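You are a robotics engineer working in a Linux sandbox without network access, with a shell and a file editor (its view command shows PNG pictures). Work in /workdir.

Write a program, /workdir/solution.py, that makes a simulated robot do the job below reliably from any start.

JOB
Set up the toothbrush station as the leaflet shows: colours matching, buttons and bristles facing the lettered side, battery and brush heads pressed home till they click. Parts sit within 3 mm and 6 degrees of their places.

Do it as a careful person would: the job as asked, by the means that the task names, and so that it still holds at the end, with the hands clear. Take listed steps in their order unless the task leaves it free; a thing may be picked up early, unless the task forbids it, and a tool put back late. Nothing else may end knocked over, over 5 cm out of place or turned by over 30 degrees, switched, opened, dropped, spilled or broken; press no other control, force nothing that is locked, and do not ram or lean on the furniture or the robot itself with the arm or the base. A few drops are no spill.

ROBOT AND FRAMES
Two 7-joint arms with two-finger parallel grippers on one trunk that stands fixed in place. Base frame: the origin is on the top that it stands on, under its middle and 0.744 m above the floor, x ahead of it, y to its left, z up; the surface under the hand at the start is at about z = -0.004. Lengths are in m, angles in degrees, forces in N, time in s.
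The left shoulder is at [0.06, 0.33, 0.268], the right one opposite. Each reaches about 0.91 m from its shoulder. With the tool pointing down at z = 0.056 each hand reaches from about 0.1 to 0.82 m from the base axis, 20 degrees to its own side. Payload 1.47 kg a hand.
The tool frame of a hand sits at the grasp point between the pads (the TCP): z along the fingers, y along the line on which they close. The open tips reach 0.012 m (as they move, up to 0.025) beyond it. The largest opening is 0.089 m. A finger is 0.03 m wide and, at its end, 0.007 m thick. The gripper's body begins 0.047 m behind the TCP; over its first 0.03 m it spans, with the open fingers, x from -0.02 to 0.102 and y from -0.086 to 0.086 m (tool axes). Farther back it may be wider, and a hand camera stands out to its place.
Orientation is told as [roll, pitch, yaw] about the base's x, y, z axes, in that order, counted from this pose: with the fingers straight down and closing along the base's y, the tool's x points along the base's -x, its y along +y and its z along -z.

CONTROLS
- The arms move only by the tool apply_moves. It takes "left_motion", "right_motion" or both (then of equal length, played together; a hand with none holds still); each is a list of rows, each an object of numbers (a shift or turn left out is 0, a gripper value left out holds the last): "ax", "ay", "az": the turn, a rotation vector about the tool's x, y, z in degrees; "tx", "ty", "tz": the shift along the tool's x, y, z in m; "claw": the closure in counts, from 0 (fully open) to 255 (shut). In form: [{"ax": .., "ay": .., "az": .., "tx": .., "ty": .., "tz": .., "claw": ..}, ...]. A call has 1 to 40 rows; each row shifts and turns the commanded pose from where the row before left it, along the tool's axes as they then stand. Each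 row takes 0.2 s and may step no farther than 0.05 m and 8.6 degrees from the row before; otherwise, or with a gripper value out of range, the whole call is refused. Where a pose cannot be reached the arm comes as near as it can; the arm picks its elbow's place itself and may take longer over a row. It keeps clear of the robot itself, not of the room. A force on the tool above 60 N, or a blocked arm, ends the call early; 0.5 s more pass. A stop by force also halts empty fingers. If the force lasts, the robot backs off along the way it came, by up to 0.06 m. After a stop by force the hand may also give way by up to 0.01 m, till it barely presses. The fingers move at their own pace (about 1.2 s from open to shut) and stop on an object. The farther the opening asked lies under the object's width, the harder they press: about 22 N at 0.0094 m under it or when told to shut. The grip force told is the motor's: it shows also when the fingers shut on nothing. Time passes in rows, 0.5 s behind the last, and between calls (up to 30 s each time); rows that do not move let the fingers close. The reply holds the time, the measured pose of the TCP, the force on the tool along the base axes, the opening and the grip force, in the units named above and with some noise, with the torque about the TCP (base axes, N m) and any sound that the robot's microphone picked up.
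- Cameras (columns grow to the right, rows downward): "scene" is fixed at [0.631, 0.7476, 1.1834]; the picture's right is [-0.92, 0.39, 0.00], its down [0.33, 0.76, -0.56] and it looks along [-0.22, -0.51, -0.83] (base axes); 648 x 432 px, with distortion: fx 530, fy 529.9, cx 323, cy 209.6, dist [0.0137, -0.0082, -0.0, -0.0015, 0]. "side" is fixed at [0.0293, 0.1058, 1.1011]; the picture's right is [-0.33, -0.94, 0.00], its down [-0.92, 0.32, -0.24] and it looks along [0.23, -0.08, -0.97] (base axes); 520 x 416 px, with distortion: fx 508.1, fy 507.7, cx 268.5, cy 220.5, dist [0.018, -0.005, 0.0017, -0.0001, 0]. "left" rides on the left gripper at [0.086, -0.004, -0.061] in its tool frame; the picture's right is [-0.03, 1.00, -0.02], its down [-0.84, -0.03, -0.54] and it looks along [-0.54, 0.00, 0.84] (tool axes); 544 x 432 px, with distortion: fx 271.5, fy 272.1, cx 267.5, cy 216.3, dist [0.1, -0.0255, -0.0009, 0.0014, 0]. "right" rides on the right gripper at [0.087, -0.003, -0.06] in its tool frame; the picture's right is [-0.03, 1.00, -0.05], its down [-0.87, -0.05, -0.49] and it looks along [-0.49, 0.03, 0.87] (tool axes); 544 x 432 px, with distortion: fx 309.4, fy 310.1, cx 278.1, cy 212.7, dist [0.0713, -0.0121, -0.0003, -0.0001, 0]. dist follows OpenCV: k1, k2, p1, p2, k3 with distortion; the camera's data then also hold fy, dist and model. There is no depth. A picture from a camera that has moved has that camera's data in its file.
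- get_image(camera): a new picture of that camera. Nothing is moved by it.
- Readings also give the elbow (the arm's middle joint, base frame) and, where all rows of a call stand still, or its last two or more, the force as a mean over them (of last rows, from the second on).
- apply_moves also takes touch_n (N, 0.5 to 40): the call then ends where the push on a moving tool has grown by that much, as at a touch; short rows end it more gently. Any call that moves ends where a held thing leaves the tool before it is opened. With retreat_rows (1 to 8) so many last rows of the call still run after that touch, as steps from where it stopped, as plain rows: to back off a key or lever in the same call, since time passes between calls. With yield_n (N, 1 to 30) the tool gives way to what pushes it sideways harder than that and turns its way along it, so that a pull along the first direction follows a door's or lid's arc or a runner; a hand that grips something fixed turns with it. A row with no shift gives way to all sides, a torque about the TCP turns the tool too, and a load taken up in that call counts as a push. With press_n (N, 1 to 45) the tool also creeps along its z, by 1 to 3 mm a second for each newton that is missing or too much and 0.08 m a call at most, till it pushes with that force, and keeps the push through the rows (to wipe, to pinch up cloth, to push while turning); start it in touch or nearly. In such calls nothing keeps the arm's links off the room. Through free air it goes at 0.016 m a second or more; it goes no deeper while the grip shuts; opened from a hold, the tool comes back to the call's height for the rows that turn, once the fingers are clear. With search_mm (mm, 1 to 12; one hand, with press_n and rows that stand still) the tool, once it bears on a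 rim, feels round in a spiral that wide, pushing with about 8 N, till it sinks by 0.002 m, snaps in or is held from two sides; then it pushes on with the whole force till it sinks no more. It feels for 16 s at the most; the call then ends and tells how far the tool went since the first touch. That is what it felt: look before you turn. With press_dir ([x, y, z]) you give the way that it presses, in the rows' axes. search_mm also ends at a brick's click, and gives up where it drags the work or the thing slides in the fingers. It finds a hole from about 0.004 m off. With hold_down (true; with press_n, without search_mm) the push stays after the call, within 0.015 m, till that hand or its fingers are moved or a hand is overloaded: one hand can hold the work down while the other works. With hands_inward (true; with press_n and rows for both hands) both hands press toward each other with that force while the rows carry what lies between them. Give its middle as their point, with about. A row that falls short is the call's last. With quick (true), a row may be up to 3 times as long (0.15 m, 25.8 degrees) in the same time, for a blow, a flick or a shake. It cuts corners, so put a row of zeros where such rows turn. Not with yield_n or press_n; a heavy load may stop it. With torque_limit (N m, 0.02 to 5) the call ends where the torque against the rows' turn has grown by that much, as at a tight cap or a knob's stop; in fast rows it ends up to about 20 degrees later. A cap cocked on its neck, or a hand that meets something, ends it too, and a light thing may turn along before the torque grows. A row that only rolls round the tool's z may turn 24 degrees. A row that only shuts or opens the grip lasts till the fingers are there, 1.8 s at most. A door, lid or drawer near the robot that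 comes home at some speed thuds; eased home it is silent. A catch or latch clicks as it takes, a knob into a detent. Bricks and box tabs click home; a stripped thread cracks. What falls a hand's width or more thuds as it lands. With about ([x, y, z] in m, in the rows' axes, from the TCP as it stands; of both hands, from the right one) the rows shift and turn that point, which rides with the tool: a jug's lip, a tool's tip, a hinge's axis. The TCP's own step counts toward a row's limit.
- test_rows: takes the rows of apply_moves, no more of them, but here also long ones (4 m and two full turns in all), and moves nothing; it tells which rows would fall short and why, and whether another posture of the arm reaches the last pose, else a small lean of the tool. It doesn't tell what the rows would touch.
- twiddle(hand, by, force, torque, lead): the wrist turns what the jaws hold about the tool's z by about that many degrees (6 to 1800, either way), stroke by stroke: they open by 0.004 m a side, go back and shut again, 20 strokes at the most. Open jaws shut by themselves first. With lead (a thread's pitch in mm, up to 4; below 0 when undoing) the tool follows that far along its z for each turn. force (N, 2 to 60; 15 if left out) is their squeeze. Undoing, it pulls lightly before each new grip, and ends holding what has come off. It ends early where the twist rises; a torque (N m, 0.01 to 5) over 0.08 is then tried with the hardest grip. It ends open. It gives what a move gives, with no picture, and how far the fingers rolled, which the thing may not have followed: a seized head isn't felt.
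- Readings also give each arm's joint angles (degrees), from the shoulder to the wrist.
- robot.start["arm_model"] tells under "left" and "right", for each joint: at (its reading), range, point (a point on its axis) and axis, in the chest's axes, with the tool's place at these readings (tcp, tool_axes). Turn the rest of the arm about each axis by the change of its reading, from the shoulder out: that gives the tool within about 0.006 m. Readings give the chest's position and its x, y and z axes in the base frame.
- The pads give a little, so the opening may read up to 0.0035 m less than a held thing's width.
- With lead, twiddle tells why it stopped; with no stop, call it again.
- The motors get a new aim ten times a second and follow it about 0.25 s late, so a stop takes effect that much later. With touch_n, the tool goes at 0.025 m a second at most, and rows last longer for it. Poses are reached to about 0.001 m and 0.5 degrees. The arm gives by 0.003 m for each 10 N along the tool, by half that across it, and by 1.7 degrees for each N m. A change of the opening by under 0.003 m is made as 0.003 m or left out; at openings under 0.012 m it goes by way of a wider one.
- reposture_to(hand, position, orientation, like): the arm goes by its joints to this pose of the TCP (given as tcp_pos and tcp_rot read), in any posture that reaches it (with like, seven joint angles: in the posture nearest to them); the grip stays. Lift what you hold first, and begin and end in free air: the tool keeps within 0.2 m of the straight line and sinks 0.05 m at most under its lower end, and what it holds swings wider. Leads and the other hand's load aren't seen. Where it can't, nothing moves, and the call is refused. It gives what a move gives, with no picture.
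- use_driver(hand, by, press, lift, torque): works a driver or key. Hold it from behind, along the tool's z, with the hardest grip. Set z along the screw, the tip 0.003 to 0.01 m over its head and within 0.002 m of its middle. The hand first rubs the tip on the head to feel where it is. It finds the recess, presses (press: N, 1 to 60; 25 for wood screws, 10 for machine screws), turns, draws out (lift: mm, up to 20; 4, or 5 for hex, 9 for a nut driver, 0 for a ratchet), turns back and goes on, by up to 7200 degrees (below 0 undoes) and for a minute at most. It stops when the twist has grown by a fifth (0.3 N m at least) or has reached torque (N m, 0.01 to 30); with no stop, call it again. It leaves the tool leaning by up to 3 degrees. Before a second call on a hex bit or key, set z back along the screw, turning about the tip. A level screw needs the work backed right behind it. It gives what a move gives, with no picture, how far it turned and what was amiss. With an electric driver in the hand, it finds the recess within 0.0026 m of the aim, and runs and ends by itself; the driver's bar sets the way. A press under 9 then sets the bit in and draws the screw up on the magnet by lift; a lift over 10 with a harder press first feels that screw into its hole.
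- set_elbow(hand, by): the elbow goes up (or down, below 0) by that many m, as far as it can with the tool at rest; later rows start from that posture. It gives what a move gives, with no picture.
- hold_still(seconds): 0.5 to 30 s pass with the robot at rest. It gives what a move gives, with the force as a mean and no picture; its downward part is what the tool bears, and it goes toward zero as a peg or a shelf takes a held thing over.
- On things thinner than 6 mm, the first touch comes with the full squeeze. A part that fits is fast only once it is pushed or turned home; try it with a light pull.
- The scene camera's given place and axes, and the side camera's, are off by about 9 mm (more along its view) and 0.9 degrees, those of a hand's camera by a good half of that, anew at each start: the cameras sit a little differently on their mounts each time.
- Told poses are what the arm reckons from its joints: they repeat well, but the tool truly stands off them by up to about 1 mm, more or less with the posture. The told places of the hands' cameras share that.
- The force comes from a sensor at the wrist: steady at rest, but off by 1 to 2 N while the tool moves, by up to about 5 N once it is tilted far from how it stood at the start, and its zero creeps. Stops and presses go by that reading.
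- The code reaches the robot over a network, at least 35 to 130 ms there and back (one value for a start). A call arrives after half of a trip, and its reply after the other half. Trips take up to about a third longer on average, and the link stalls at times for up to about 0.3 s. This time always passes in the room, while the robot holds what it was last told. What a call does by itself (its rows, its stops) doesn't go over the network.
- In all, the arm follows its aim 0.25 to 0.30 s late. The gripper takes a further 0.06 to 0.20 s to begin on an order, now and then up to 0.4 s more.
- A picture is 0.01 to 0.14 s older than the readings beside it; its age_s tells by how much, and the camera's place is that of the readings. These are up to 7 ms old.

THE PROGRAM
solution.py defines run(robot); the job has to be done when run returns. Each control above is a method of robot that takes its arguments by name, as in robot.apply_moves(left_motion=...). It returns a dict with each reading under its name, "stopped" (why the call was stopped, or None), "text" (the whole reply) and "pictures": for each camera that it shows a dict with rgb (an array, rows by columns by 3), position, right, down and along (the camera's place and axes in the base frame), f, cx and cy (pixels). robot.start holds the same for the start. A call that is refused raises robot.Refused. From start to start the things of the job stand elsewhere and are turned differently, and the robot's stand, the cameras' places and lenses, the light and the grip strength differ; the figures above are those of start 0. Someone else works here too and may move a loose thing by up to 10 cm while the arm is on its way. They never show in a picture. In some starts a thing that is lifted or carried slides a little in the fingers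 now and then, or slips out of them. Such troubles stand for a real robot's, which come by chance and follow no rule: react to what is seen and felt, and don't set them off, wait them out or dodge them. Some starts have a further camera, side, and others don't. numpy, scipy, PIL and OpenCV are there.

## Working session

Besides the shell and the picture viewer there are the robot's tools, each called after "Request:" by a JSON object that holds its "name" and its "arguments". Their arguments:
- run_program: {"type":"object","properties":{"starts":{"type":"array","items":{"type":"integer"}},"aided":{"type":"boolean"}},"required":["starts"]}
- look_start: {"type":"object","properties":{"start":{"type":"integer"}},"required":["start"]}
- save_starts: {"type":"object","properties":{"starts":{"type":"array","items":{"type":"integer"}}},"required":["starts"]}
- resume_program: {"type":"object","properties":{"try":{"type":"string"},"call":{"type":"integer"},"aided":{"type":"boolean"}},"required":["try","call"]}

Start 0 reads:
time: 0.0
left_tcp_pos: [0.4187, 0.3851, 0.3358]
left_tcp_rot: [0.0, 0.0, 0.0]
left_wrist_force: [0.0, 0.0, 0.0]
left_torque: [0.0, 0.0, 0.0]
left_gripper_width: 0.0887
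left_finger_force: 0.1
left_joint angles: [-36.5, -24.6, 22.0, 121.1, 9.1, 82.0, 162.4]
left_elbow: [0.0091, 0.2679, 0.5551]
right_tcp_pos: [0.5091, -0.0134, 0.3154]
right_tcp_rot: [0.0, 0.0, 0.0]
right_wrist_force: [0.0, 0.0, 0.0]
right_torque: [0.0, 0.0, 0.0]
right_gripper_width: 0.0887
right_finger_force: 0.0
right_joint angles: [16.9, 15.1, 21.9, 84.7, -5.7, 81.2, -141.1]
right_elbow: [0.1729, -0.275, 0.5381]
chest position: [0.0001, -0.0002, 0.268]
chest axes: [[1.0, 0.0002, 0.0], [-0.0002, 1.0, 0.0], [0.0, 0.0, 1.0]]
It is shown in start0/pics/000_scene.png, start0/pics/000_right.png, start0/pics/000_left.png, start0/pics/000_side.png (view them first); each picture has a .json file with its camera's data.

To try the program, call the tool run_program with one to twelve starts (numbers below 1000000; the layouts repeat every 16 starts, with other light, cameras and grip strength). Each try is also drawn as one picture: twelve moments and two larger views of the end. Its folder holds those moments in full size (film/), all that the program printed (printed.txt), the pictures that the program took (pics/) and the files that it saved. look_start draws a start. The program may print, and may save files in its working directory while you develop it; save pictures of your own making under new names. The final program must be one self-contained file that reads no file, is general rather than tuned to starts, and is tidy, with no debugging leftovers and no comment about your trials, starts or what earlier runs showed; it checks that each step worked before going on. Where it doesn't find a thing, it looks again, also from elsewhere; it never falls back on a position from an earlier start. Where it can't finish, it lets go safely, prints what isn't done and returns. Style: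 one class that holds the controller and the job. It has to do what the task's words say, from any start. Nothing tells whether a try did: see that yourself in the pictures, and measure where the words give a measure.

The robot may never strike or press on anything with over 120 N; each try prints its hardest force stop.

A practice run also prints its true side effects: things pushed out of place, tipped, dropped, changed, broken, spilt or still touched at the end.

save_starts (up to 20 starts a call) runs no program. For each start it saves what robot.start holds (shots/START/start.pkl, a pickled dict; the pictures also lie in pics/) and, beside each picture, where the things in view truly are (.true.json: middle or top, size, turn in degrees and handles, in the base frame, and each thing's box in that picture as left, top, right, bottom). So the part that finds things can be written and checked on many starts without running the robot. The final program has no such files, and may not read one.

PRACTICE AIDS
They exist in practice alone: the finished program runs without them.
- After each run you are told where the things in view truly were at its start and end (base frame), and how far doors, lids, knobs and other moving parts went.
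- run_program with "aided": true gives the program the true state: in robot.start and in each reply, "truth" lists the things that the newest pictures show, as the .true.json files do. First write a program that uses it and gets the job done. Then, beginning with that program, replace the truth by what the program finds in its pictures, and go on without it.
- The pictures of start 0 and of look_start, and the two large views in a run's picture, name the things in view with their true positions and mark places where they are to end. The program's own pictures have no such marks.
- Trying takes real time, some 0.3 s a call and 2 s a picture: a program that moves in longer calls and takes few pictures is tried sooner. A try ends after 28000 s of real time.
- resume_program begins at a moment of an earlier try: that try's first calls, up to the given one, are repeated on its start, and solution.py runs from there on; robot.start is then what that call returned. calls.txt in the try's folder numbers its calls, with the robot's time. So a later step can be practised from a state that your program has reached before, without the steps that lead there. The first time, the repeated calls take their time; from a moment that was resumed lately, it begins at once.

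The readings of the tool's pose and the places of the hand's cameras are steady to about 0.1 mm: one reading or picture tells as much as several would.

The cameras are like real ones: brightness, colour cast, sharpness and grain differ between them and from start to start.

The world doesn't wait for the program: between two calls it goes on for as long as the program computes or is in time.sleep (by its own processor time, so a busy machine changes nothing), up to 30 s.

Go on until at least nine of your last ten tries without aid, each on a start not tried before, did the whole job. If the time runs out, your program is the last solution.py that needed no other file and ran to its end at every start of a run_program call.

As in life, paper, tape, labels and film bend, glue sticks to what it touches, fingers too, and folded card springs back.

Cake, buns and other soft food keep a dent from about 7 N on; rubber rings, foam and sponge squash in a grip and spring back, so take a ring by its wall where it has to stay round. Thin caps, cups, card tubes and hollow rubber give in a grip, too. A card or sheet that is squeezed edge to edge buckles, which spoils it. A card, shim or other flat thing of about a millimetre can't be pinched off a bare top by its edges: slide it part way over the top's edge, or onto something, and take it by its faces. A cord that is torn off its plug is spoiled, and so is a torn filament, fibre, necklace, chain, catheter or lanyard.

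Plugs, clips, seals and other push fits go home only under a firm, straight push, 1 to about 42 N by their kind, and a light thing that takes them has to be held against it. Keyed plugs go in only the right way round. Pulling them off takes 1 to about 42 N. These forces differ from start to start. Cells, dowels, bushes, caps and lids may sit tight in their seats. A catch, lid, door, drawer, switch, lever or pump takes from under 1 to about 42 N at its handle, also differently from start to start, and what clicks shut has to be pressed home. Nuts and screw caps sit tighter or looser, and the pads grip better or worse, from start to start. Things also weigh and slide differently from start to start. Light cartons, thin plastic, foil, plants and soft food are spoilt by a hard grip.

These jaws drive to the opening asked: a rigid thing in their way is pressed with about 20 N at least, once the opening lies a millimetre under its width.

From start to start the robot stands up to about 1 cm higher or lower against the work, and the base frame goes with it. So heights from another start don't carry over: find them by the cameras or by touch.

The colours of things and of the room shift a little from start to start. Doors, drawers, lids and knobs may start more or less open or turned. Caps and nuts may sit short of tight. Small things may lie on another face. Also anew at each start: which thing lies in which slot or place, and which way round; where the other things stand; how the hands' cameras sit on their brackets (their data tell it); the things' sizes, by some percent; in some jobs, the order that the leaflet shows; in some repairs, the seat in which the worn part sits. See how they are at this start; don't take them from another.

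```bash
cd /workdir; ls -laR . | head -50; cat start0/pics/*.json; nproc; free -g; python3 -c "import cv2, scipy, numpy, sys; print(cv2.__version__, scipy.__version__, numpy.__version__, sys.version)"
```

```text
.:
total 16
drwxr-xr-x  4 agent agent 4096 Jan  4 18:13 .
drwxr-xr-x 22 root  root  4096 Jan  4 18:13 ..
drwxr-xr-x  2 agent agent 4096 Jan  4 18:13 pics
drwxr-xr-x  3 agent agent 4096 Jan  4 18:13 start0

./pics:
total 8
drwxr-xr-x 2 agent agent 4096 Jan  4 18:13 .
drwxr-xr-x 4 agent agent 4096 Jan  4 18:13 ..

./start0:
total 12
drwxr-xr-x 3 agent agent 4096 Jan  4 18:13 .
drwxr-xr-x 4 agent agent 4096 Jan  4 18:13 ..
drwxr-xr-x 2 agent agent 4096 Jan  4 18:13 pics

./start0/pics:
total 1280
drwxr-xr-x 2 agent agent   4096 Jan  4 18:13 .
drwxr-xr-x 3 agent agent   4096 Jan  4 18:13 ..
-rw-r--r-- 1 agent agent    271 Jan  1  1970 000_left.json
-rw-r--r-- 1 agent agent 280510 Jan  1  1970 000_left.png
-rw-r--r-- 1 agent agent    278 Jan  1  1970 000_right.json
-rw-r--r-- 1 agent agent 336504 Jan  1  1970 000_right.png
-rw-r--r-- 1 agent agent    273 Jan  1  1970 000_scene.json
-rw-r--r-- 1 agent agent 360668 Jan  1  1970 000_scene.png
-rw-r--r-- 1 agent agent    276 Jan  1  1970 000_side.json
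-rw-r--r-- 1 agent agent 298541 Jan  1  1970 000_side.png
{"position": [0.3327, 0.382, 0.3974], "right": [0.0265, 0.9994, 0.0185], "down": [0.8425, -0.0323, 0.5377], "along": [0.538, 0.0013, -0.843], "f": 271.5, "cx": 267.5, "cy": 216.3, "fy": 272.1, "dist": [0.1, -0.0255, -0.0009, 0.0014, 0], "model": "radial", "age_s": 0.022}{"position": [0.4234, -0.0146, 0.3758], "right": [0.0279, 0.9985, 0.0474], "down": [0.8694, -0.0476, 0.4919], "along": [0.4935, 0.0275, -0.8694], "f": 309.4, "cx": 278.1, "cy": 212.7, "fy": 310.1, "dist": [0.0713, -0.0121, -0.0003, -0.0001, 0], "model": "radial", "age_s": 0.04}{"position": [0.631, 0.7476, 1.1834], "right": [-0.9188, 0.3947, 0.0], "down": [0.3271, 0.7613, -0.5599], "along": [-0.221, -0.5145, -0.8285], "f": 530.0, "cx": 323.0, "cy": 209.6, "fy": 529.9, "dist": [0.0137, -0.0082, -0.0, -0.0015, 0], "model": "radial", "age_s": 0.039}{"position": [0.0293, 0.1058, 1.1011], "right": [-0.3311, -0.9436, 0.0], "down": [-0.9161, 0.3214, -0.2396], "along": [0.2261, -0.0793, -0.9709], "f": 508.1, "cx": 268.5, "cy": 220.5, "fy": 507.7, "dist": [0.018, -0.005, 0.0017, -0.0001, 0], "model": "radial", "age_s": 0.013}2
               total        used        free      shared  buff/cache   available
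Mem:               3           0           3           0           0           3
Swap:              0           0           0
4.12.0 1.16.1 2.3.5 3.13.15 (main, Aug  5 2026, 12:25:43) [GCC 15.3.0]
```

View /workdir/start0/pics/000_scene.png

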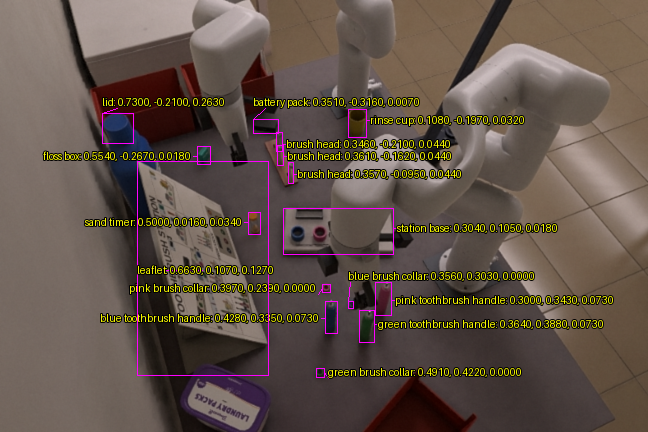

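View /workdir/start0/pics/000_right.png

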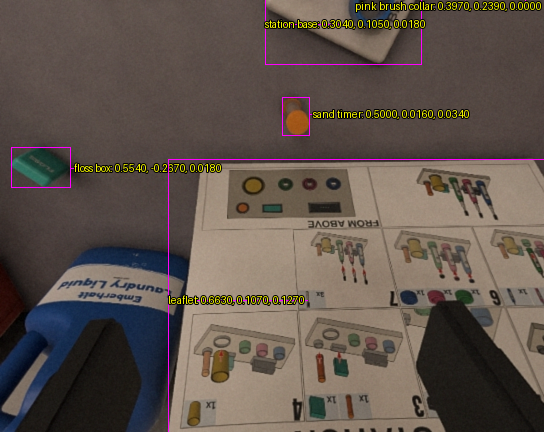

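View /workdir/start0/pics/000_left.png

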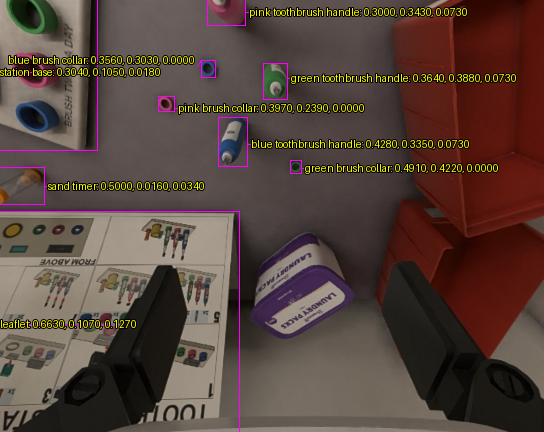

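View /workdir/start0/pics/000_side.png

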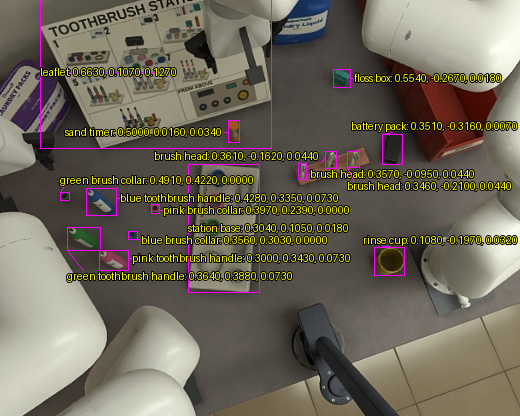

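Request:
{"name": "save_starts", "arguments": {"starts": [0,1,2,3,4,5,6,7,8,9,10,11,12,13,14,15,16,17,18,19]}}

```text
shots/0: start.pkl, pics/000_scene.true.json, pics/000_right.true.json, pics/000_left.true.json, pics/000_side.true.json
shots/1: start.pkl, pics/000_scene.true.json, pics/000_right.true.json, pics/000_left.true.json, pics/000_side.true.json
shots/2: start.pkl, pics/000_scene.true.json, pics/000_right.true.json, pics/000_left.true.json, pics/000_side.true.json
shots/3: start.pkl, pics/000_scene.true.json, pics/000_right.true.json, pics/000_left.true.json, pics/000_side.true.json
shots/4: start.pkl, pics/000_scene.true.json, pics/000_right.true.json, pics/000_left.true.json, pics/000_side.true.json
shots/5: start.pkl, pics/000_scene.true.json, pics/000_right.true.json, pics/000_left.true.json, pics/000_side.true.json
shots/6: start.pkl, pics/000_scene.true.json, pics/000_right.true.json, pics/000_left.true.json, pics/000_side.true.json
shots/7: start.pkl, pics/000_scene.true.json, pics/000_right.true.json, pics/000_left.true.json, pics/000_side.true.json
shots/8: start.pkl, pics/000_scene.true.json, pics/000_right.true.json, pics/000_left.true.json, pics/000_side.true.json
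shots/9: start.pkl, pics/000_scene.true.json, pics/000_right.true.json, pics/000_left.true.json, pics/000_side.true.json
shots/10: start.pkl, pics/000_scene.true.json, pics/000_right.true.json, pics/000_left.true.json, pics/000_side.true.json
shots/11: start.pkl, pics/000_scene.true.json, pics/000_right.true.json, pics/000_left.true.json, pics/000_side.true.json
shots/12: start.pkl, pics/000_scene.true.json, pics/000_right.true.json, pics/000_left.true.json, pics/000_side.true.json
shots/13: start.pkl, pics/000_scene.true.json, pics/000_right.true.json, pics/000_left.true.json, pics/000_side.true.json
shots/14: start.pkl, pics/000_scene.true.json, pics/000_right.true.json, pics/000_left.true.json, pics/000_side.true.json
shots/15: start.pkl, pics/000_scene.true.json, pics/000_right.true.json, pics/000_left.true.json, pics/000_side.true.json
shots/16: start.pkl, pics/000_scene.true.json, pics/000_right.true.json, pics/000_left.true.json, pics/000_side.true.json
shots/17: start.pkl, pics/000_scene.true.json, pics/000_right.true.json, pics/000_left.true.json, pics/000_side.true.json
shots/18: start.pkl, pics/000_scene.true.json, pics/000_right.true.json, pics/000_left.true.json, pics/000_side.true.json
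shots/19: start.pkl, pics/000_scene.true.json, pics/000_right.true.json, pics/000_left.true.json, pics/000_side.true.json
```

Request:
{"name": "look_start", "arguments": {"start": 1}}

```text
time: 0.0
left_tcp_pos: [0.4077, 0.2186, 0.2868]
left_tcp_rot: [0.1, -0.1, 0.0]
left_wrist_force: [0.0, 0.0, 0.0]
left_torque: [0.0, 0.0, 0.0]
left_gripper_width: 0.0887
left_finger_force: 0.1
left_joint angles: [70.3, -31.7, -42.1, 128.0, -21.3, 77.4, -142.5]
left_elbow: [0.052, 0.4548, 0.538]
right_tcp_pos: [0.3522, -0.171, 0.3384]
right_tcp_rot: [0.0, 0.0, 0.0]
right_wrist_force: [0.0, 0.0, 0.0]
right_torque: [0.0, 0.0, 0.0]
right_gripper_width: 0.0887
right_finger_force: 0.1
right_joint angles: [61.2, -31.8, -24.1, 125.1, -12.5, 84.6, -138.4]
right_elbow: [0.0241, -0.44, 0.5422]
chest position: [0.0001, -0.0, 0.2679]
chest axes: [[1.0, 0.0, 0.0], [0.0, 1.0, 0.0], [0.0, 0.0, 1.0]]
pictures: runs/002_start1/pics/000_scene.png, runs/002_start1/pics/000_right.png, runs/002_start1/pics/000_left.png, runs/002_start1/pics/000_side.png
```

```bash
cd /workdir; ls shots/0 shots/0/pics; python3 -c "
import json,pickle
for c in ['scene','side']:
    d=json.load(open('shots/0/pics/000_%s.true.json'%c))
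    print(type(d))
    for x in (d if isinstance(d,list) else d.items()): print(x)
s=pickle.load(open('shots/0/start.pkl','rb'))
for k,v in s.items():
    if k!='pictures': print(k,v)
print({k:(v if k!='rgb' else v.shape) for k,v in s['pictures']['left'].items()})
"
```

```text
shots/0:
pics
start.pkl

shots/0/pics:
000_left.json
000_left.png
000_left.true.json
000_right.json
000_right.png
000_right.true.json
000_scene.json
000_scene.png
000_scene.true.json
000_side.json
000_side.png
000_side.true.json
<class 'dict'>
('time_s', 0.0)
('things', [{'name': 'station base', 'centre': [0.304, 0.105, 0.018], 'size': [0.282, 0.131, 0.043], 'yaw': 156.0, 'tilt': 0, 'foot_top_z': [-0.004, 0.04], 'box': [283, 208, 393, 254]}, {'name': 'blue toothbrush handle', 'centre': [0.428, 0.335, 0.073], 'size': [0.025, 0.025, 0.153], 'yaw': -89.0, 'tilt': 0, 'foot_top_z': [-0.004, 0.149], 'box': [325, 301, 337, 333]}, {'name': 'blue brush collar', 'centre': [0.356, 0.303, 0.0], 'size': [0.018, 0.018, 0.008], 'yaw': -144.0, 'tilt': 0, 'foot_top_z': [-0.004, 0.004], 'box': [348, 301, 353, 308]}, {'name': 'pink toothbrush handle', 'centre': [0.3, 0.343, 0.073], 'size': [0.025, 0.025, 0.153], 'yaw': -93.0, 'tilt': 0, 'foot_top_z': [-0.004, 0.149], 'box': [375, 282, 391, 315]}, {'name': 'pink brush collar', 'centre': [0.397, 0.239, 0.0], 'size': [0.018, 0.018, 0.008], 'yaw': -41.0, 'tilt': 0, 'foot_top_z': [-0.004, 0.004], 'box': [322, 284, 330, 292]}, {'name': 'green toothbrush handle', 'centre': [0.364, 0.388, 0.073], 'size': [0.025, 0.025, 0.153], 'yaw': -118.0, 'tilt': 0, 'foot_top_z': [-0.004, 0.149], 'box': [359, 310, 374, 342]}, {'name': 'green brush collar', 'centre': [0.491, 0.422, 0.0], 'size': [0.018, 0.018, 0.008], 'yaw': 120.0, 'tilt': 0, 'foot_top_z': [-0.004, 0.004], 'box': [316, 368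, 324, 377]}, {'name': 'floss box', 'centre': [0.554, -0.267, 0.018], 'size': [0.038, 0.015, 0.043], 'yaw': 42.0, 'tilt': 0, 'foot_top_z': [-0.004, 0.04], 'box': [197, 146, 210, 164]}, {'name': 'sand timer', 'centre': [0.5, 0.016, 0.034], 'size': [0.022, 0.022, 0.075], 'yaw': -173.0, 'tilt': 0, 'foot_top_z': [-0.004, 0.072], 'box': [248, 212, 260, 234]}, {'name': 'rinse cup', 'centre': [0.108, -0.197, 0.032], 'size': [0.053, 0.051, 0.071], 'yaw': -134.0, 'tilt': 0, 'foot_top_z': [-0.004, 0.067], 'box': [348, 109, 366, 137]}, {'name': 'brush head', 'centre': [0.357, -0.095, 0.044], 'size': [0.013, 0.017, 0.076], 'yaw': -109.0, 'tilt': 0, 'foot_top_z': [0.006, 0.082], 'box': [288, 162, 293, 183]}, {'name': 'brush head', 'centre': [0.361, -0.162, 0.044], 'size': [0.013, 0.017, 0.076], 'yaw': -73.0, 'tilt': 0, 'foot_top_z': [0.006, 0.082], 'box': [277, 145, 283, 165]}, {'name': 'brush head', 'centre': [0.346, -0.21, 0.044], 'size': [0.013, 0.017, 0.076], 'yaw': -86.0, 'tilt': 0, 'foot_top_z': [0.006, 0.082], 'box': [276, 132, 282, 151]}, {'name': 'battery pack', 'centre': [0.351, -0.316, 0.007], 'size': [0.066, 0.021, 0.032], 'yaw': 148.0, 'tilt': 90, 'foot_top_z': [-0.004, 0.017], 'box': [253, 119, 278, 133]}, {'name': 'lid', 'centre': [0.73, -0.21, 0.263], 'size': [0.058, 0.058, 0.04], 'yaw': -102.0, 'tilt': 0, 'foot_top_z': [0.243, 0.283], 'box': [102, 113, 133, 143]}, {'name': 'leaflet', 'centre': [0.663, 0.107, 0.127], 'size': [0.413, 0.189, 0.261], 'yaw': -92.0, 'tilt': 0, 'foot_top_z': [-0.004, 0.257], 'box': [137, 161, 268, 375]}])
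<class 'dict'>
('time_s', 0.0)
('things', [{'name': 'station base', 'centre': [0.304, 0.105, 0.018], 'size': [0.282, 0.131, 0.043], 'yaw': 156.0, 'tilt': 0, 'foot_top_z': [-0.004, 0.04], 'box': [188, 164, 259, 292]}, {'name': 'blue toothbrush handle', 'centre': [0.428, 0.335, 0.073], 'size': [0.025, 0.025, 0.153], 'yaw': -89.0, 'tilt': 0, 'foot_top_z': [-0.004, 0.149], 'box': [86, 188, 116, 215]}, {'name': 'blue brush collar', 'centre': [0.356, 0.303, 0.0], 'size': [0.018, 0.018, 0.008], 'yaw': -144.0, 'tilt': 0, 'foot_top_z': [-0.004, 0.004], 'box': [128, 231, 137, 239]}, {'name': 'pink toothbrush handle', 'centre': [0.3, 0.343, 0.073], 'size': [0.025, 0.025, 0.153], 'yaw': -93.0, 'tilt': 0, 'foot_top_z': [-0.004, 0.149], 'box': [99, 250, 128, 270]}, {'name': 'pink brush collar', 'centre': [0.397, 0.239, 0.0], 'size': [0.018, 0.018, 0.008], 'yaw': -41.0, 'tilt': 0, 'foot_top_z': [-0.004, 0.004], 'box': [151, 204, 159, 213]}, {'name': 'green toothbrush handle', 'centre': [0.364, 0.388, 0.073], 'size': [0.025, 0.025, 0.153], 'yaw': -118.0, 'tilt': 0, 'foot_top_z': [-0.004, 0.149], 'box': [67, 227, 100, 250]}, {'name': 'green brush collar', 'centre': [0.491, 0.422, 0.0], 'size': [0.018, 0.018, 0.008], 'yaw': 120.0, 'tilt': 0, 'foot_top_z': [-0.004, 0.004], 'box': [60, 192, 69, 200]}, {'name': 'floss box', 'centre': [0.554, -0.267, 0.018], 'size': [0.038, 0.015, 0.043], 'yaw': 42.0, 'tilt': 0, 'foot_top_z': [-0.004, 0.04], 'box': [333, 69, 350, 87]}, {'name': 'sand timer', 'centre': [0.5, 0.016, 0.034], 'size': [0.022, 0.022, 0.075], 'yaw': -173.0, 'tilt': 0, 'foot_top_z': [-0.004, 0.072], 'box': [228, 120, 239, 142]}, {'name': 'rinse cup', 'centre': [0.108, -0.197, 0.032], 'size': [0.053, 0.051, 0.071], 'yaw': -134.0, 'tilt': 0, 'foot_top_z': [-0.004, 0.067], 'box': [374,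 247, 404, 275]}, {'name': 'brush head', 'centre': [0.357, -0.095, 0.044], 'size': [0.013, 0.017, 0.076], 'yaw': -109.0, 'tilt': 0, 'foot_top_z': [0.006, 0.082], 'box': [298, 163, 306, 179]}, {'name': 'brush head', 'centre': [0.361, -0.162, 0.044], 'size': [0.013, 0.017, 0.076], 'yaw': -73.0, 'tilt': 0, 'foot_top_z': [0.006, 0.082], 'box': [325, 151, 336, 168]}, {'name': 'brush head', 'centre': [0.346, -0.21, 0.044], 'size': [0.013, 0.017, 0.076], 'yaw': -86.0, 'tilt': 0, 'foot_top_z': [0.006, 0.082], 'box': [347, 151, 359, 167]}, {'name': 'battery pack', 'centre': [0.351, -0.316, 0.007], 'size': [0.066, 0.021, 0.032], 'yaw': 148.0, 'tilt': 90, 'foot_top_z': [-0.004, 0.017], 'box': [382, 134, 402, 164]}, {'name': 'lid', 'centre': [0.73, -0.21, 0.263], 'size': [0.058, 0.058, 0.04], 'yaw': -102.0, 'tilt': 0, 'foot_top_z': [0.243, 0.283]}, {'name': 'leaflet', 'centre': [0.663, 0.107, 0.127], 'size': [0.413, 0.189, 0.261], 'yaw': -92.0, 'tilt': 0, 'foot_top_z': [-0.004, 0.257], 'box': [40, -2, 271, 148]}])
stopped None
text time: 0.0
left_tcp_pos: [0.4187, 0.3851, 0.3358]
left_tcp_rot: [0.0, 0.0, 0.0]
left_wrist_force: [0.0, 0.0, 0.0]
left_torque: [0.0, 0.0, 0.0]
left_gripper_width: 0.0887
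left_finger_force: 0.1
left_joint angles: [-36.5, -24.6, 22.0, 121.1, 9.1, 82.0, 162.4]
left_elbow: [0.0091, 0.2679, 0.5551]
right_tcp_pos: [0.5091, -0.0134, 0.3154]
right_tcp_rot: [0.0, 0.0, 0.0]
right_wrist_force: [0.0, 0.0, 0.0]
right_torque: [0.0, 0.0, 0.0]
right_gripper_width: 0.0887
right_finger_force: 0.0
right_joint angles: [16.9, 15.1, 21.9, 84.7, -5.7, 81.2, -141.1]
right_elbow: [0.1729, -0.275, 0.5381]
chest position: [0.0001, -0.0002, 0.268]
chest axes: [[1.0, 0.0002, 0.0], [-0.0002, 1.0, 0.0], [0.0, 0.0, 1.0]]
time 0.0
left_tcp_pos [0.4187, 0.3851, 0.3358]
left_tcp_rot [0.0, 0.0, 0.0]
left_wrist_force [0.0, 0.0, 0.0]
left_torque [0.0, 0.0, 0.0]
left_gripper_width 0.0887
left_finger_force 0.1
left_joint angles [-36.5, -24.6, 22.0, 121.1, 9.1, 82.0, 162.4]
left_elbow [0.0091, 0.2679, 0.5551]
right_tcp_pos [0.5091, -0.0134, 0.3154]
right_tcp_rot [0.0, 0.0, 0.0]
right_wrist_force [0.0, 0.0, 0.0]
right_torque [0.0, 0.0, 0.0]
right_gripper_width 0.0887
right_finger_force 0.0
right_joint angles [16.9, 15.1, 21.9, 84.7, -5.7, 81.2, -141.1]
right_elbow [0.1729, -0.275, 0.5381]
chest position [0.0001, -0.0002, 0.268]
chest axes [[1.0, 0.0002, 0.0], [-0.0002, 1.0, 0.0], [0.0, 0.0, 1.0]]
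arm_model {'left': {'at': [-36.5, -24.58, 21.99, 121.09, 9.07, 81.99, 162.38], 'range': [[-175.0, 175.0], [-116.0, 118.0], [-175.0, 175.0], [-3.0, 181.0], [-175.0, 175.0], [-95.0, 178.0], [-175.0, 175.0]], 'point': [[0.06, 0.33, 0.0], [0.06, 0.33, 0.0], [-0.038, 0.2575, 0.2665], [0.0093, 0.268, 0.2867], [0.3464, 0.3622, 0.3148], [0.3464, 0.3622, 0.3148], [0.4189, 0.3852, 0.2178]], 'axis': [[0.0, 0.0, -1.0], [-0.5948, 0.8039, 0.0], [0.3344, 0.2475, -0.9094], [-0.2778, 0.9479, 0.1558], [-0.9439, -0.2995, 0.1392], [-0.3025, 0.9532, -0.0004], [-0.0002, 0.0003, 1.0]], 'slides': [False, False, False, False, False, False, False], 'tcp': [0.4189, 0.3851, 0.0681], 'tool_axes': [[-1.0, 0.0003, -0.0002], [0.0003, 1.0, -0.0003], [0.0002, -0.0003, -1.0]]}, 'right': {'at': [16.86, 15.14, 21.89, 84.73, -5.66, 81.2, -141.11], 'range': [[-175.0, 175.0], [-116.0, 118.0], [-175.0, 175.0], [-3.0, 181.0], [-175.0, 175.0], [-95.0, 178.0], [-175.0, 175.0]], 'point': [[0.06, -0.33, 0.0], [0.06, -0.33, 0.0], [0.1332, -0.3078, 0.2829], [0.1726, -0.2754, 0.2701], [0.4499, -0.0613, 0.2941], [0.4499, -0.0613, 0.2941], [0.509, -0.0136, 0.1971]], 'axis': [[0.0, 0.0, 1.0], [-0.29, 0.957, 0.0], [0.25, 0.0757, 0.9653], [-0.6135, 0.7837, 0.0974], [0.7689, 0.6209, -0.1527], [-0.6283, 0.778, 0.0], [0.0002, 0.0002, -1.0]], 'slides': [False, False, False, False, False, False, False], 'tcp': [0.5091, -0.0135, 0.0473], 'tool_axes': [[-1.0, -0.0005, -0.0002], [-0.0005, 1.0, 0.0002], [0.0002, 0.0002, -1.0]]}}
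{'position': array([0.3327, 0.382 , 0.3974]), 'right': array([0.0265, 0.9994, 0.0185]), 'down': array([ 0.8425, -0.0323,  0.5377]), 'along': array([ 0.538 ,  0.0013, -0.843 ]), 'f': 271.5, 'cx': 267.5, 'cy': 216.3, 'fy': 272.1, 'dist': array([ 0.1   , -0.0255, -0.0009,  0.0014,  0.    ]), 'model': 'radial', 'age_s': 0.022, 'rgb': (432, 544, 3)}
```

View /workdir/runs/002_start1/pics/000_scene.png

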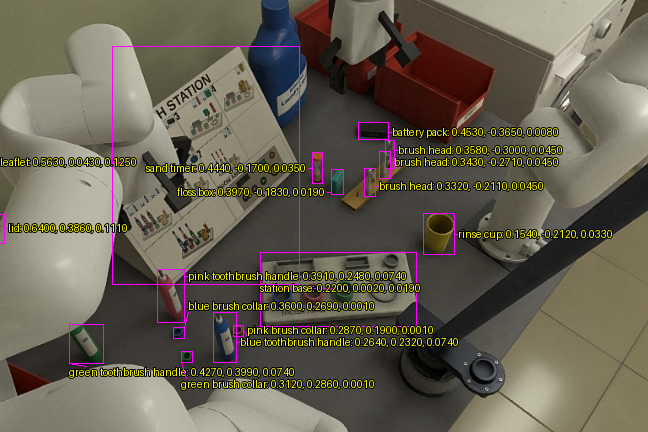

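View /workdir/runs/002_start1/pics/000_side.png

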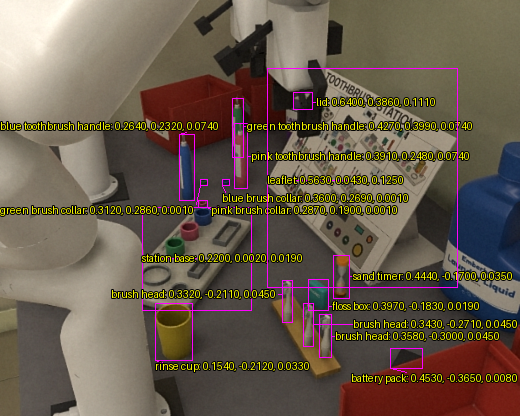

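```bash
cd /workdir; mkdir -p dev viz; cat > dev/mosaic.py <<'E'
import json,pickle,numpy as np,cv2
from PIL import Image
for c in ['scene','side']:
  for g in range(3):
    ims=[]
    for s in range(g*6,g*6+6):
        st=pickle.load(open(f'shots/{s}/start.pkl','rb'))
        im=st['pictures'][c]['rgb'].copy()
        im=cv2.resize(im,(648,432))
        cv2.putText(im,str(s),(5,25),0,1,(255,255,0),2)
        ims.append(im)
    Image.fromarray(np.vstack([np.hstack(ims[:3]),np.hstack(ims[3:])])).save(f'viz/m_{c}{g}.png')
for s in range(20):
    th={}
    for c in ['scene','side','left','right']:
        for x in json.load(open(f'shots/{s}/pics/000_{c}.true.json'))['things']:
            th[(x['name'],tuple(x['centre']))]=x
    st=pickle.load(open(f'shots/{s}/start.pkl','rb'))
    print('==',s,{k:(v['rgb'].shape[:2],v['f']) for k,v in st['pictures'].items()})
    if s in (1,2,3,16):
      for k in sorted(th): x=th[k];print('  ',x['name'],x['centre'],x['size'],x['yaw'],x['tilt'],x['foot_top_z'])
E
python3 dev/mosaic.py
```

```text
== 0 {'scene': ((432, 648), 530.0), 'right': ((432, 544), 309.4), 'left': ((432, 544), 271.5), 'side': ((416, 520), 508.1)}
== 1 {'scene': ((432, 648), 589.6), 'right': ((432, 544), 327.7), 'left': ((432, 544), 307.6), 'side': ((416, 520), 569.2)}
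   battery pack [0.453, -0.365, 0.008] [0.066, 0.021, 0.032] -140.0 90 [-0.003, 0.018]
   blue brush collar [0.36, 0.269, 0.001] [0.018, 0.018, 0.008] -157.0 0 [-0.003, 0.005]
   blue toothbrush handle [0.264, 0.232, 0.074] [0.025, 0.025, 0.153] -93.0 0 [-0.003, 0.15]
   brush head [0.332, -0.211, 0.045] [0.013, 0.017, 0.076] -79.0 0 [0.007, 0.083]
   brush head [0.343, -0.271, 0.045] [0.013, 0.017, 0.076] -72.0 0 [0.007, 0.083]
   brush head [0.358, -0.3, 0.045] [0.013, 0.017, 0.076] -76.0 0 [0.007, 0.083]
   floss box [0.397, -0.183, 0.019] [0.038, 0.015, 0.043] -71.0 0 [-0.003, 0.04]
   green brush collar [0.312, 0.286, 0.001] [0.018, 0.018, 0.008] 109.0 0 [-0.003, 0.005]
   green toothbrush handle [0.427, 0.399, 0.074] [0.025, 0.025, 0.153] -85.0 0 [-0.003, 0.15]
   leaflet [0.563, 0.043, 0.125] [0.403, 0.185, 0.255] -82.0 0 [-0.003, 0.252]
   lid [0.64, 0.386, 0.111] [0.185, 0.112, 0.009] -56.0 0 [0.106, 0.116]
   pink brush collar [0.287, 0.19, 0.001] [0.018, 0.018, 0.008] 153.0 0 [-0.003, 0.005]
   pink toothbrush handle [0.391, 0.248, 0.074] [0.025, 0.025, 0.153] -61.0 0 [-0.003, 0.15]
   rinse cup [0.154, -0.212, 0.033] [0.053, 0.051, 0.071] 168.0 0 [-0.003, 0.068]
   sand timer [0.444, -0.17, 0.035] [0.022, 0.022, 0.075] -118.0 0 [-0.003, 0.072]
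   station base [0.22, 0.002, 0.019] [0.282, 0.132, 0.043] -130.0 0 [-0.003, 0.04]
== 2 {'scene': ((432, 648), 572.2), 'right': ((432, 544), 279.3), 'left': ((432, 544), 258.7), 'side': ((416, 520), 442.6)}
   battery pack [0.482, -0.317, 0.004] [0.065, 0.02, 0.032] -41.0 90 [-0.006, 0.014]
   blue brush collar [0.449, 0.45, -0.003] [0.018, 0.018, 0.007] -43.0 0 [-0.006, 0.001]
   blue toothbrush handle [0.338, 0.384, 0.069] [0.025, 0.025, 0.151] -83.0 0 [-0.006, 0.144]
   brush head [0.357, -0.226, 0.041] [0.013, 0.016, 0.075] -80.0 0 [0.004, 0.079]
   brush head [0.357, -0.185, 0.041] [0.013, 0.016, 0.075] -103.0 0 [0.004, 0.079]
   brush head [0.362, -0.157, 0.041] [0.013, 0.016, 0.075] -92.0 0 [0.004, 0.079]
   floss box [0.209, -0.287, 0.015] [0.037, 0.015, 0.043] -173.0 0 [-0.006, 0.036]
   green brush collar [0.356, 0.329, -0.003] [0.018, 0.018, 0.007] 61.0 0 [-0.006, 0.001]
   green toothbrush handle [0.455, 0.268, 0.069] [0.025, 0.025, 0.151] -82.0 0 [-0.006, 0.144]
   leaflet [0.636, 0.073, 0.122] [0.406, 0.186, 0.257] -92.0 0 [-0.006, 0.25]
   lid [0.727, -0.29, 0.26] [0.058, 0.058, 0.04] -105.0 0 [0.24, 0.28]
   pink brush collar [0.409, 0.375, -0.003] [0.018, 0.018, 0.007] 112.0 0 [-0.006, 0.001]
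   pink toothbrush handle [0.292, 0.293, 0.069] [0.025, 0.025, 0.151] -83.0 0 [-0.006, 0.144]
   rinse cup [0.169, -0.167, 0.029] [0.052, 0.051, 0.07] 49.0 0 [-0.006, 0.063]
   sand timer [0.412, -0.129, 0.031] [0.021, 0.021, 0.074] -60.0 0 [-0.006, 0.068]
   station base [0.281, 0.068, 0.015] [0.278, 0.13, 0.043] -52.0 0 [-0.006, 0.036]
== 3 {'scene': ((432, 648), 540.6), 'right': ((432, 544), 320.5), 'left': ((432, 544), 276.3), 'side': ((416, 520), 544.2)}
   battery pack [0.231, -0.325, 0.007] [0.067, 0.021, 0.032] 167.0 90 [-0.004, 0.017]
   blue brush collar [0.078, 0.188, 0.0] [0.018, 0.018, 0.008] -51.0 0 [-0.004, 0.004]
   blue toothbrush handle [0.22, 0.324, 0.074] [0.026, 0.026, 0.155] -36.0 0 [-0.004, 0.151]
   brush head [0.33, -0.158, 0.045] [0.013, 0.017, 0.077] -91.0 0 [0.006, 0.084]
   brush head [0.336, -0.191, 0.045] [0.013, 0.017, 0.077] -87.0 0 [0.006, 0.084]
   brush head [0.336, -0.121, 0.045] [0.013, 0.017, 0.077] -87.0 0 [0.006, 0.084]
   floss box [0.438, -0.094, 0.018] [0.038, 0.015, 0.044] -14.0 0 [-0.004, 0.04]
   green brush collar [0.298, 0.256, 0.0] [0.018, 0.018, 0.008] 178.0 0 [-0.004, 0.004]
   green toothbrush handle [0.267, 0.388, 0.074] [0.026, 0.026, 0.155] -120.0 0 [-0.004, 0.151]
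   leaflet [0.625, 0.138, 0.132] [0.431, 0.197, 0.272] -81.0 0 [-0.004, 0.268]
   lid [0.685, -0.184, 0.263] [0.058, 0.058, 0.04] -52.0 0 [0.243, 0.283]
   pink brush collar [0.09, 0.238, 0.0] [0.018, 0.018, 0.008] -9.0 0 [-0.004, 0.004]
   pink toothbrush handle [0.356, 0.281, 0.074] [0.026, 0.026, 0.155] -36.0 0 [-0.004, 0.151]
   rinse cup [0.515, -0.148, 0.032] [0.053, 0.052, 0.072] -153.0 0 [-0.004, 0.068]
   sand timer [0.111, 0.08, 0.035] [0.022, 0.022, 0.076] -34.0 0 [-0.004, 0.073]
   station base [0.329, 0.119, 0.018] [0.286, 0.134, 0.044] -171.0 0 [-0.004, 0.04]
== 4 {'scene': ((432, 648), 572.2), 'right': ((432, 544), 287.3), 'left': ((432, 544), 290.5), 'side': ((416, 520), 502.8)}
== 5 {'scene': ((432, 648), 463.5), 'right': ((432, 544), 275.8), 'left': ((432, 544), 290.4), 'side': ((416, 520), 534.9)}
== 6 {'scene': ((432, 648), 554.6), 'right': ((432, 544), 309.8), 'left': ((432, 544), 268.3), 'side': ((416, 520), 451.0)}
== 7 {'scene': ((432, 648), 491.8), 'right': ((432, 544), 270.9), 'left': ((432, 544), 258.9), 'side': ((416, 520), 421.1)}
== 8 {'scene': ((432, 648), 514.0), 'right': ((432, 544), 268.9), 'left': ((432, 544), 250.9), 'side': ((416, 520), 586.5)}
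== 9 {'scene': ((432, 648), 541.8), 'right': ((432, 544), 303.9), 'left': ((432, 544), 317.4), 'side': ((416, 520), 539.5)}
== 10 {'scene': ((432, 648), 583.7), 'right': ((432, 544), 292.3), 'left': ((432, 544), 255.7), 'side': ((416, 520), 551.3)}
== 11 {'scene': ((432, 648), 574.4), 'right': ((432, 544), 259.6), 'left': ((432, 544), 286.8), 'side': ((416, 520), 479.7)}
== 12 {'scene': ((432, 648), 388.1), 'right': ((432, 544), 274.1), 'left': ((432, 544), 274.0), 'side': ((416, 520), 416.4)}
== 13 {'scene': ((432, 648), 583.7), 'right': ((432, 544), 311.3), 'left': ((432, 544), 303.6), 'side': ((416, 520), 535.5)}
== 14 {'scene': ((432, 648), 465.3), 'right': ((432, 544), 256.5), 'left': ((432, 544), 266.8), 'side': ((416, 520), 402.2)}
== 15 {'scene': ((432, 648), 569.3), 'right': ((432, 544), 313.7), 'left': ((432, 544), 297.0), 'side': ((416, 520), 440.8)}
== 16 {'scene': ((432, 648), 527.1), 'right': ((432, 544), 282.8), 'left': ((432, 544), 298.5), 'side': ((416, 520), 533.4)}
   battery pack [0.351, -0.316, 0.007] [0.066, 0.021, 0.032] 148.0 90 [-0.004, 0.017]
   blue brush collar [0.356, 0.303, 0.0] [0.018, 0.018, 0.008] -144.0 0 [-0.004, 0.004]
   blue toothbrush handle [0.428, 0.335, 0.073] [0.025, 0.025, 0.153] -89.0 0 [-0.004, 0.149]
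   brush head [0.346, -0.21, 0.044] [0.013, 0.017, 0.076] -86.0 0 [0.006, 0.082]
   brush head [0.357, -0.095, 0.044] [0.013, 0.017, 0.076] -109.0 0 [0.006, 0.082]
   brush head [0.361, -0.162, 0.044] [0.013, 0.017, 0.076] -73.0 0 [0.006, 0.082]
   floss box [0.554, -0.267, 0.018] [0.038, 0.015, 0.043] 42.0 0 [-0.004, 0.04]
   green brush collar [0.491, 0.422, 0.0] [0.018, 0.018, 0.008] 120.0 0 [-0.004, 0.004]
   green toothbrush handle [0.364, 0.388, 0.073] [0.025, 0.025, 0.153] -118.0 0 [-0.004, 0.149]
   laundry detergent [0.73, -0.21, 0.138] [0.165, 0.092, 0.283] -102.0 0 [-0.004, 0.279]
   leaflet [0.663, 0.107, 0.127] [0.413, 0.189, 0.261] -92.0 0 [-0.004, 0.257]
   pink brush collar [0.397, 0.239, 0.0] [0.018, 0.018, 0.008] -41.0 0 [-0.004, 0.004]
   pink toothbrush handle [0.3, 0.343, 0.073] [0.025, 0.025, 0.153] -93.0 0 [-0.004, 0.149]
   rinse cup [0.108, -0.197, 0.032] [0.053, 0.051, 0.071] -134.0 0 [-0.004, 0.067]
   sand timer [0.5, 0.016, 0.034] [0.022, 0.022, 0.075] -173.0 0 [-0.004, 0.072]
   station base [0.304, 0.105, 0.018] [0.282, 0.131, 0.043] 156.0 0 [-0.004, 0.04]
== 17 {'scene': ((432, 648), 589.6), 'right': ((432, 544), 297.9), 'left': ((432, 544), 277.1), 'side': ((416, 520), 449.1)}
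== 18 {'scene': ((432, 648), 578.0), 'right': ((432, 544), 276.0), 'left': ((432, 544), 290.4), 'side': ((416, 520), 563.6)}
== 19 {'scene': ((432, 648), 546.8), 'right': ((432, 544), 256.9), 'left': ((432, 544), 283.0), 'side': ((416, 520), 498.2)}
```

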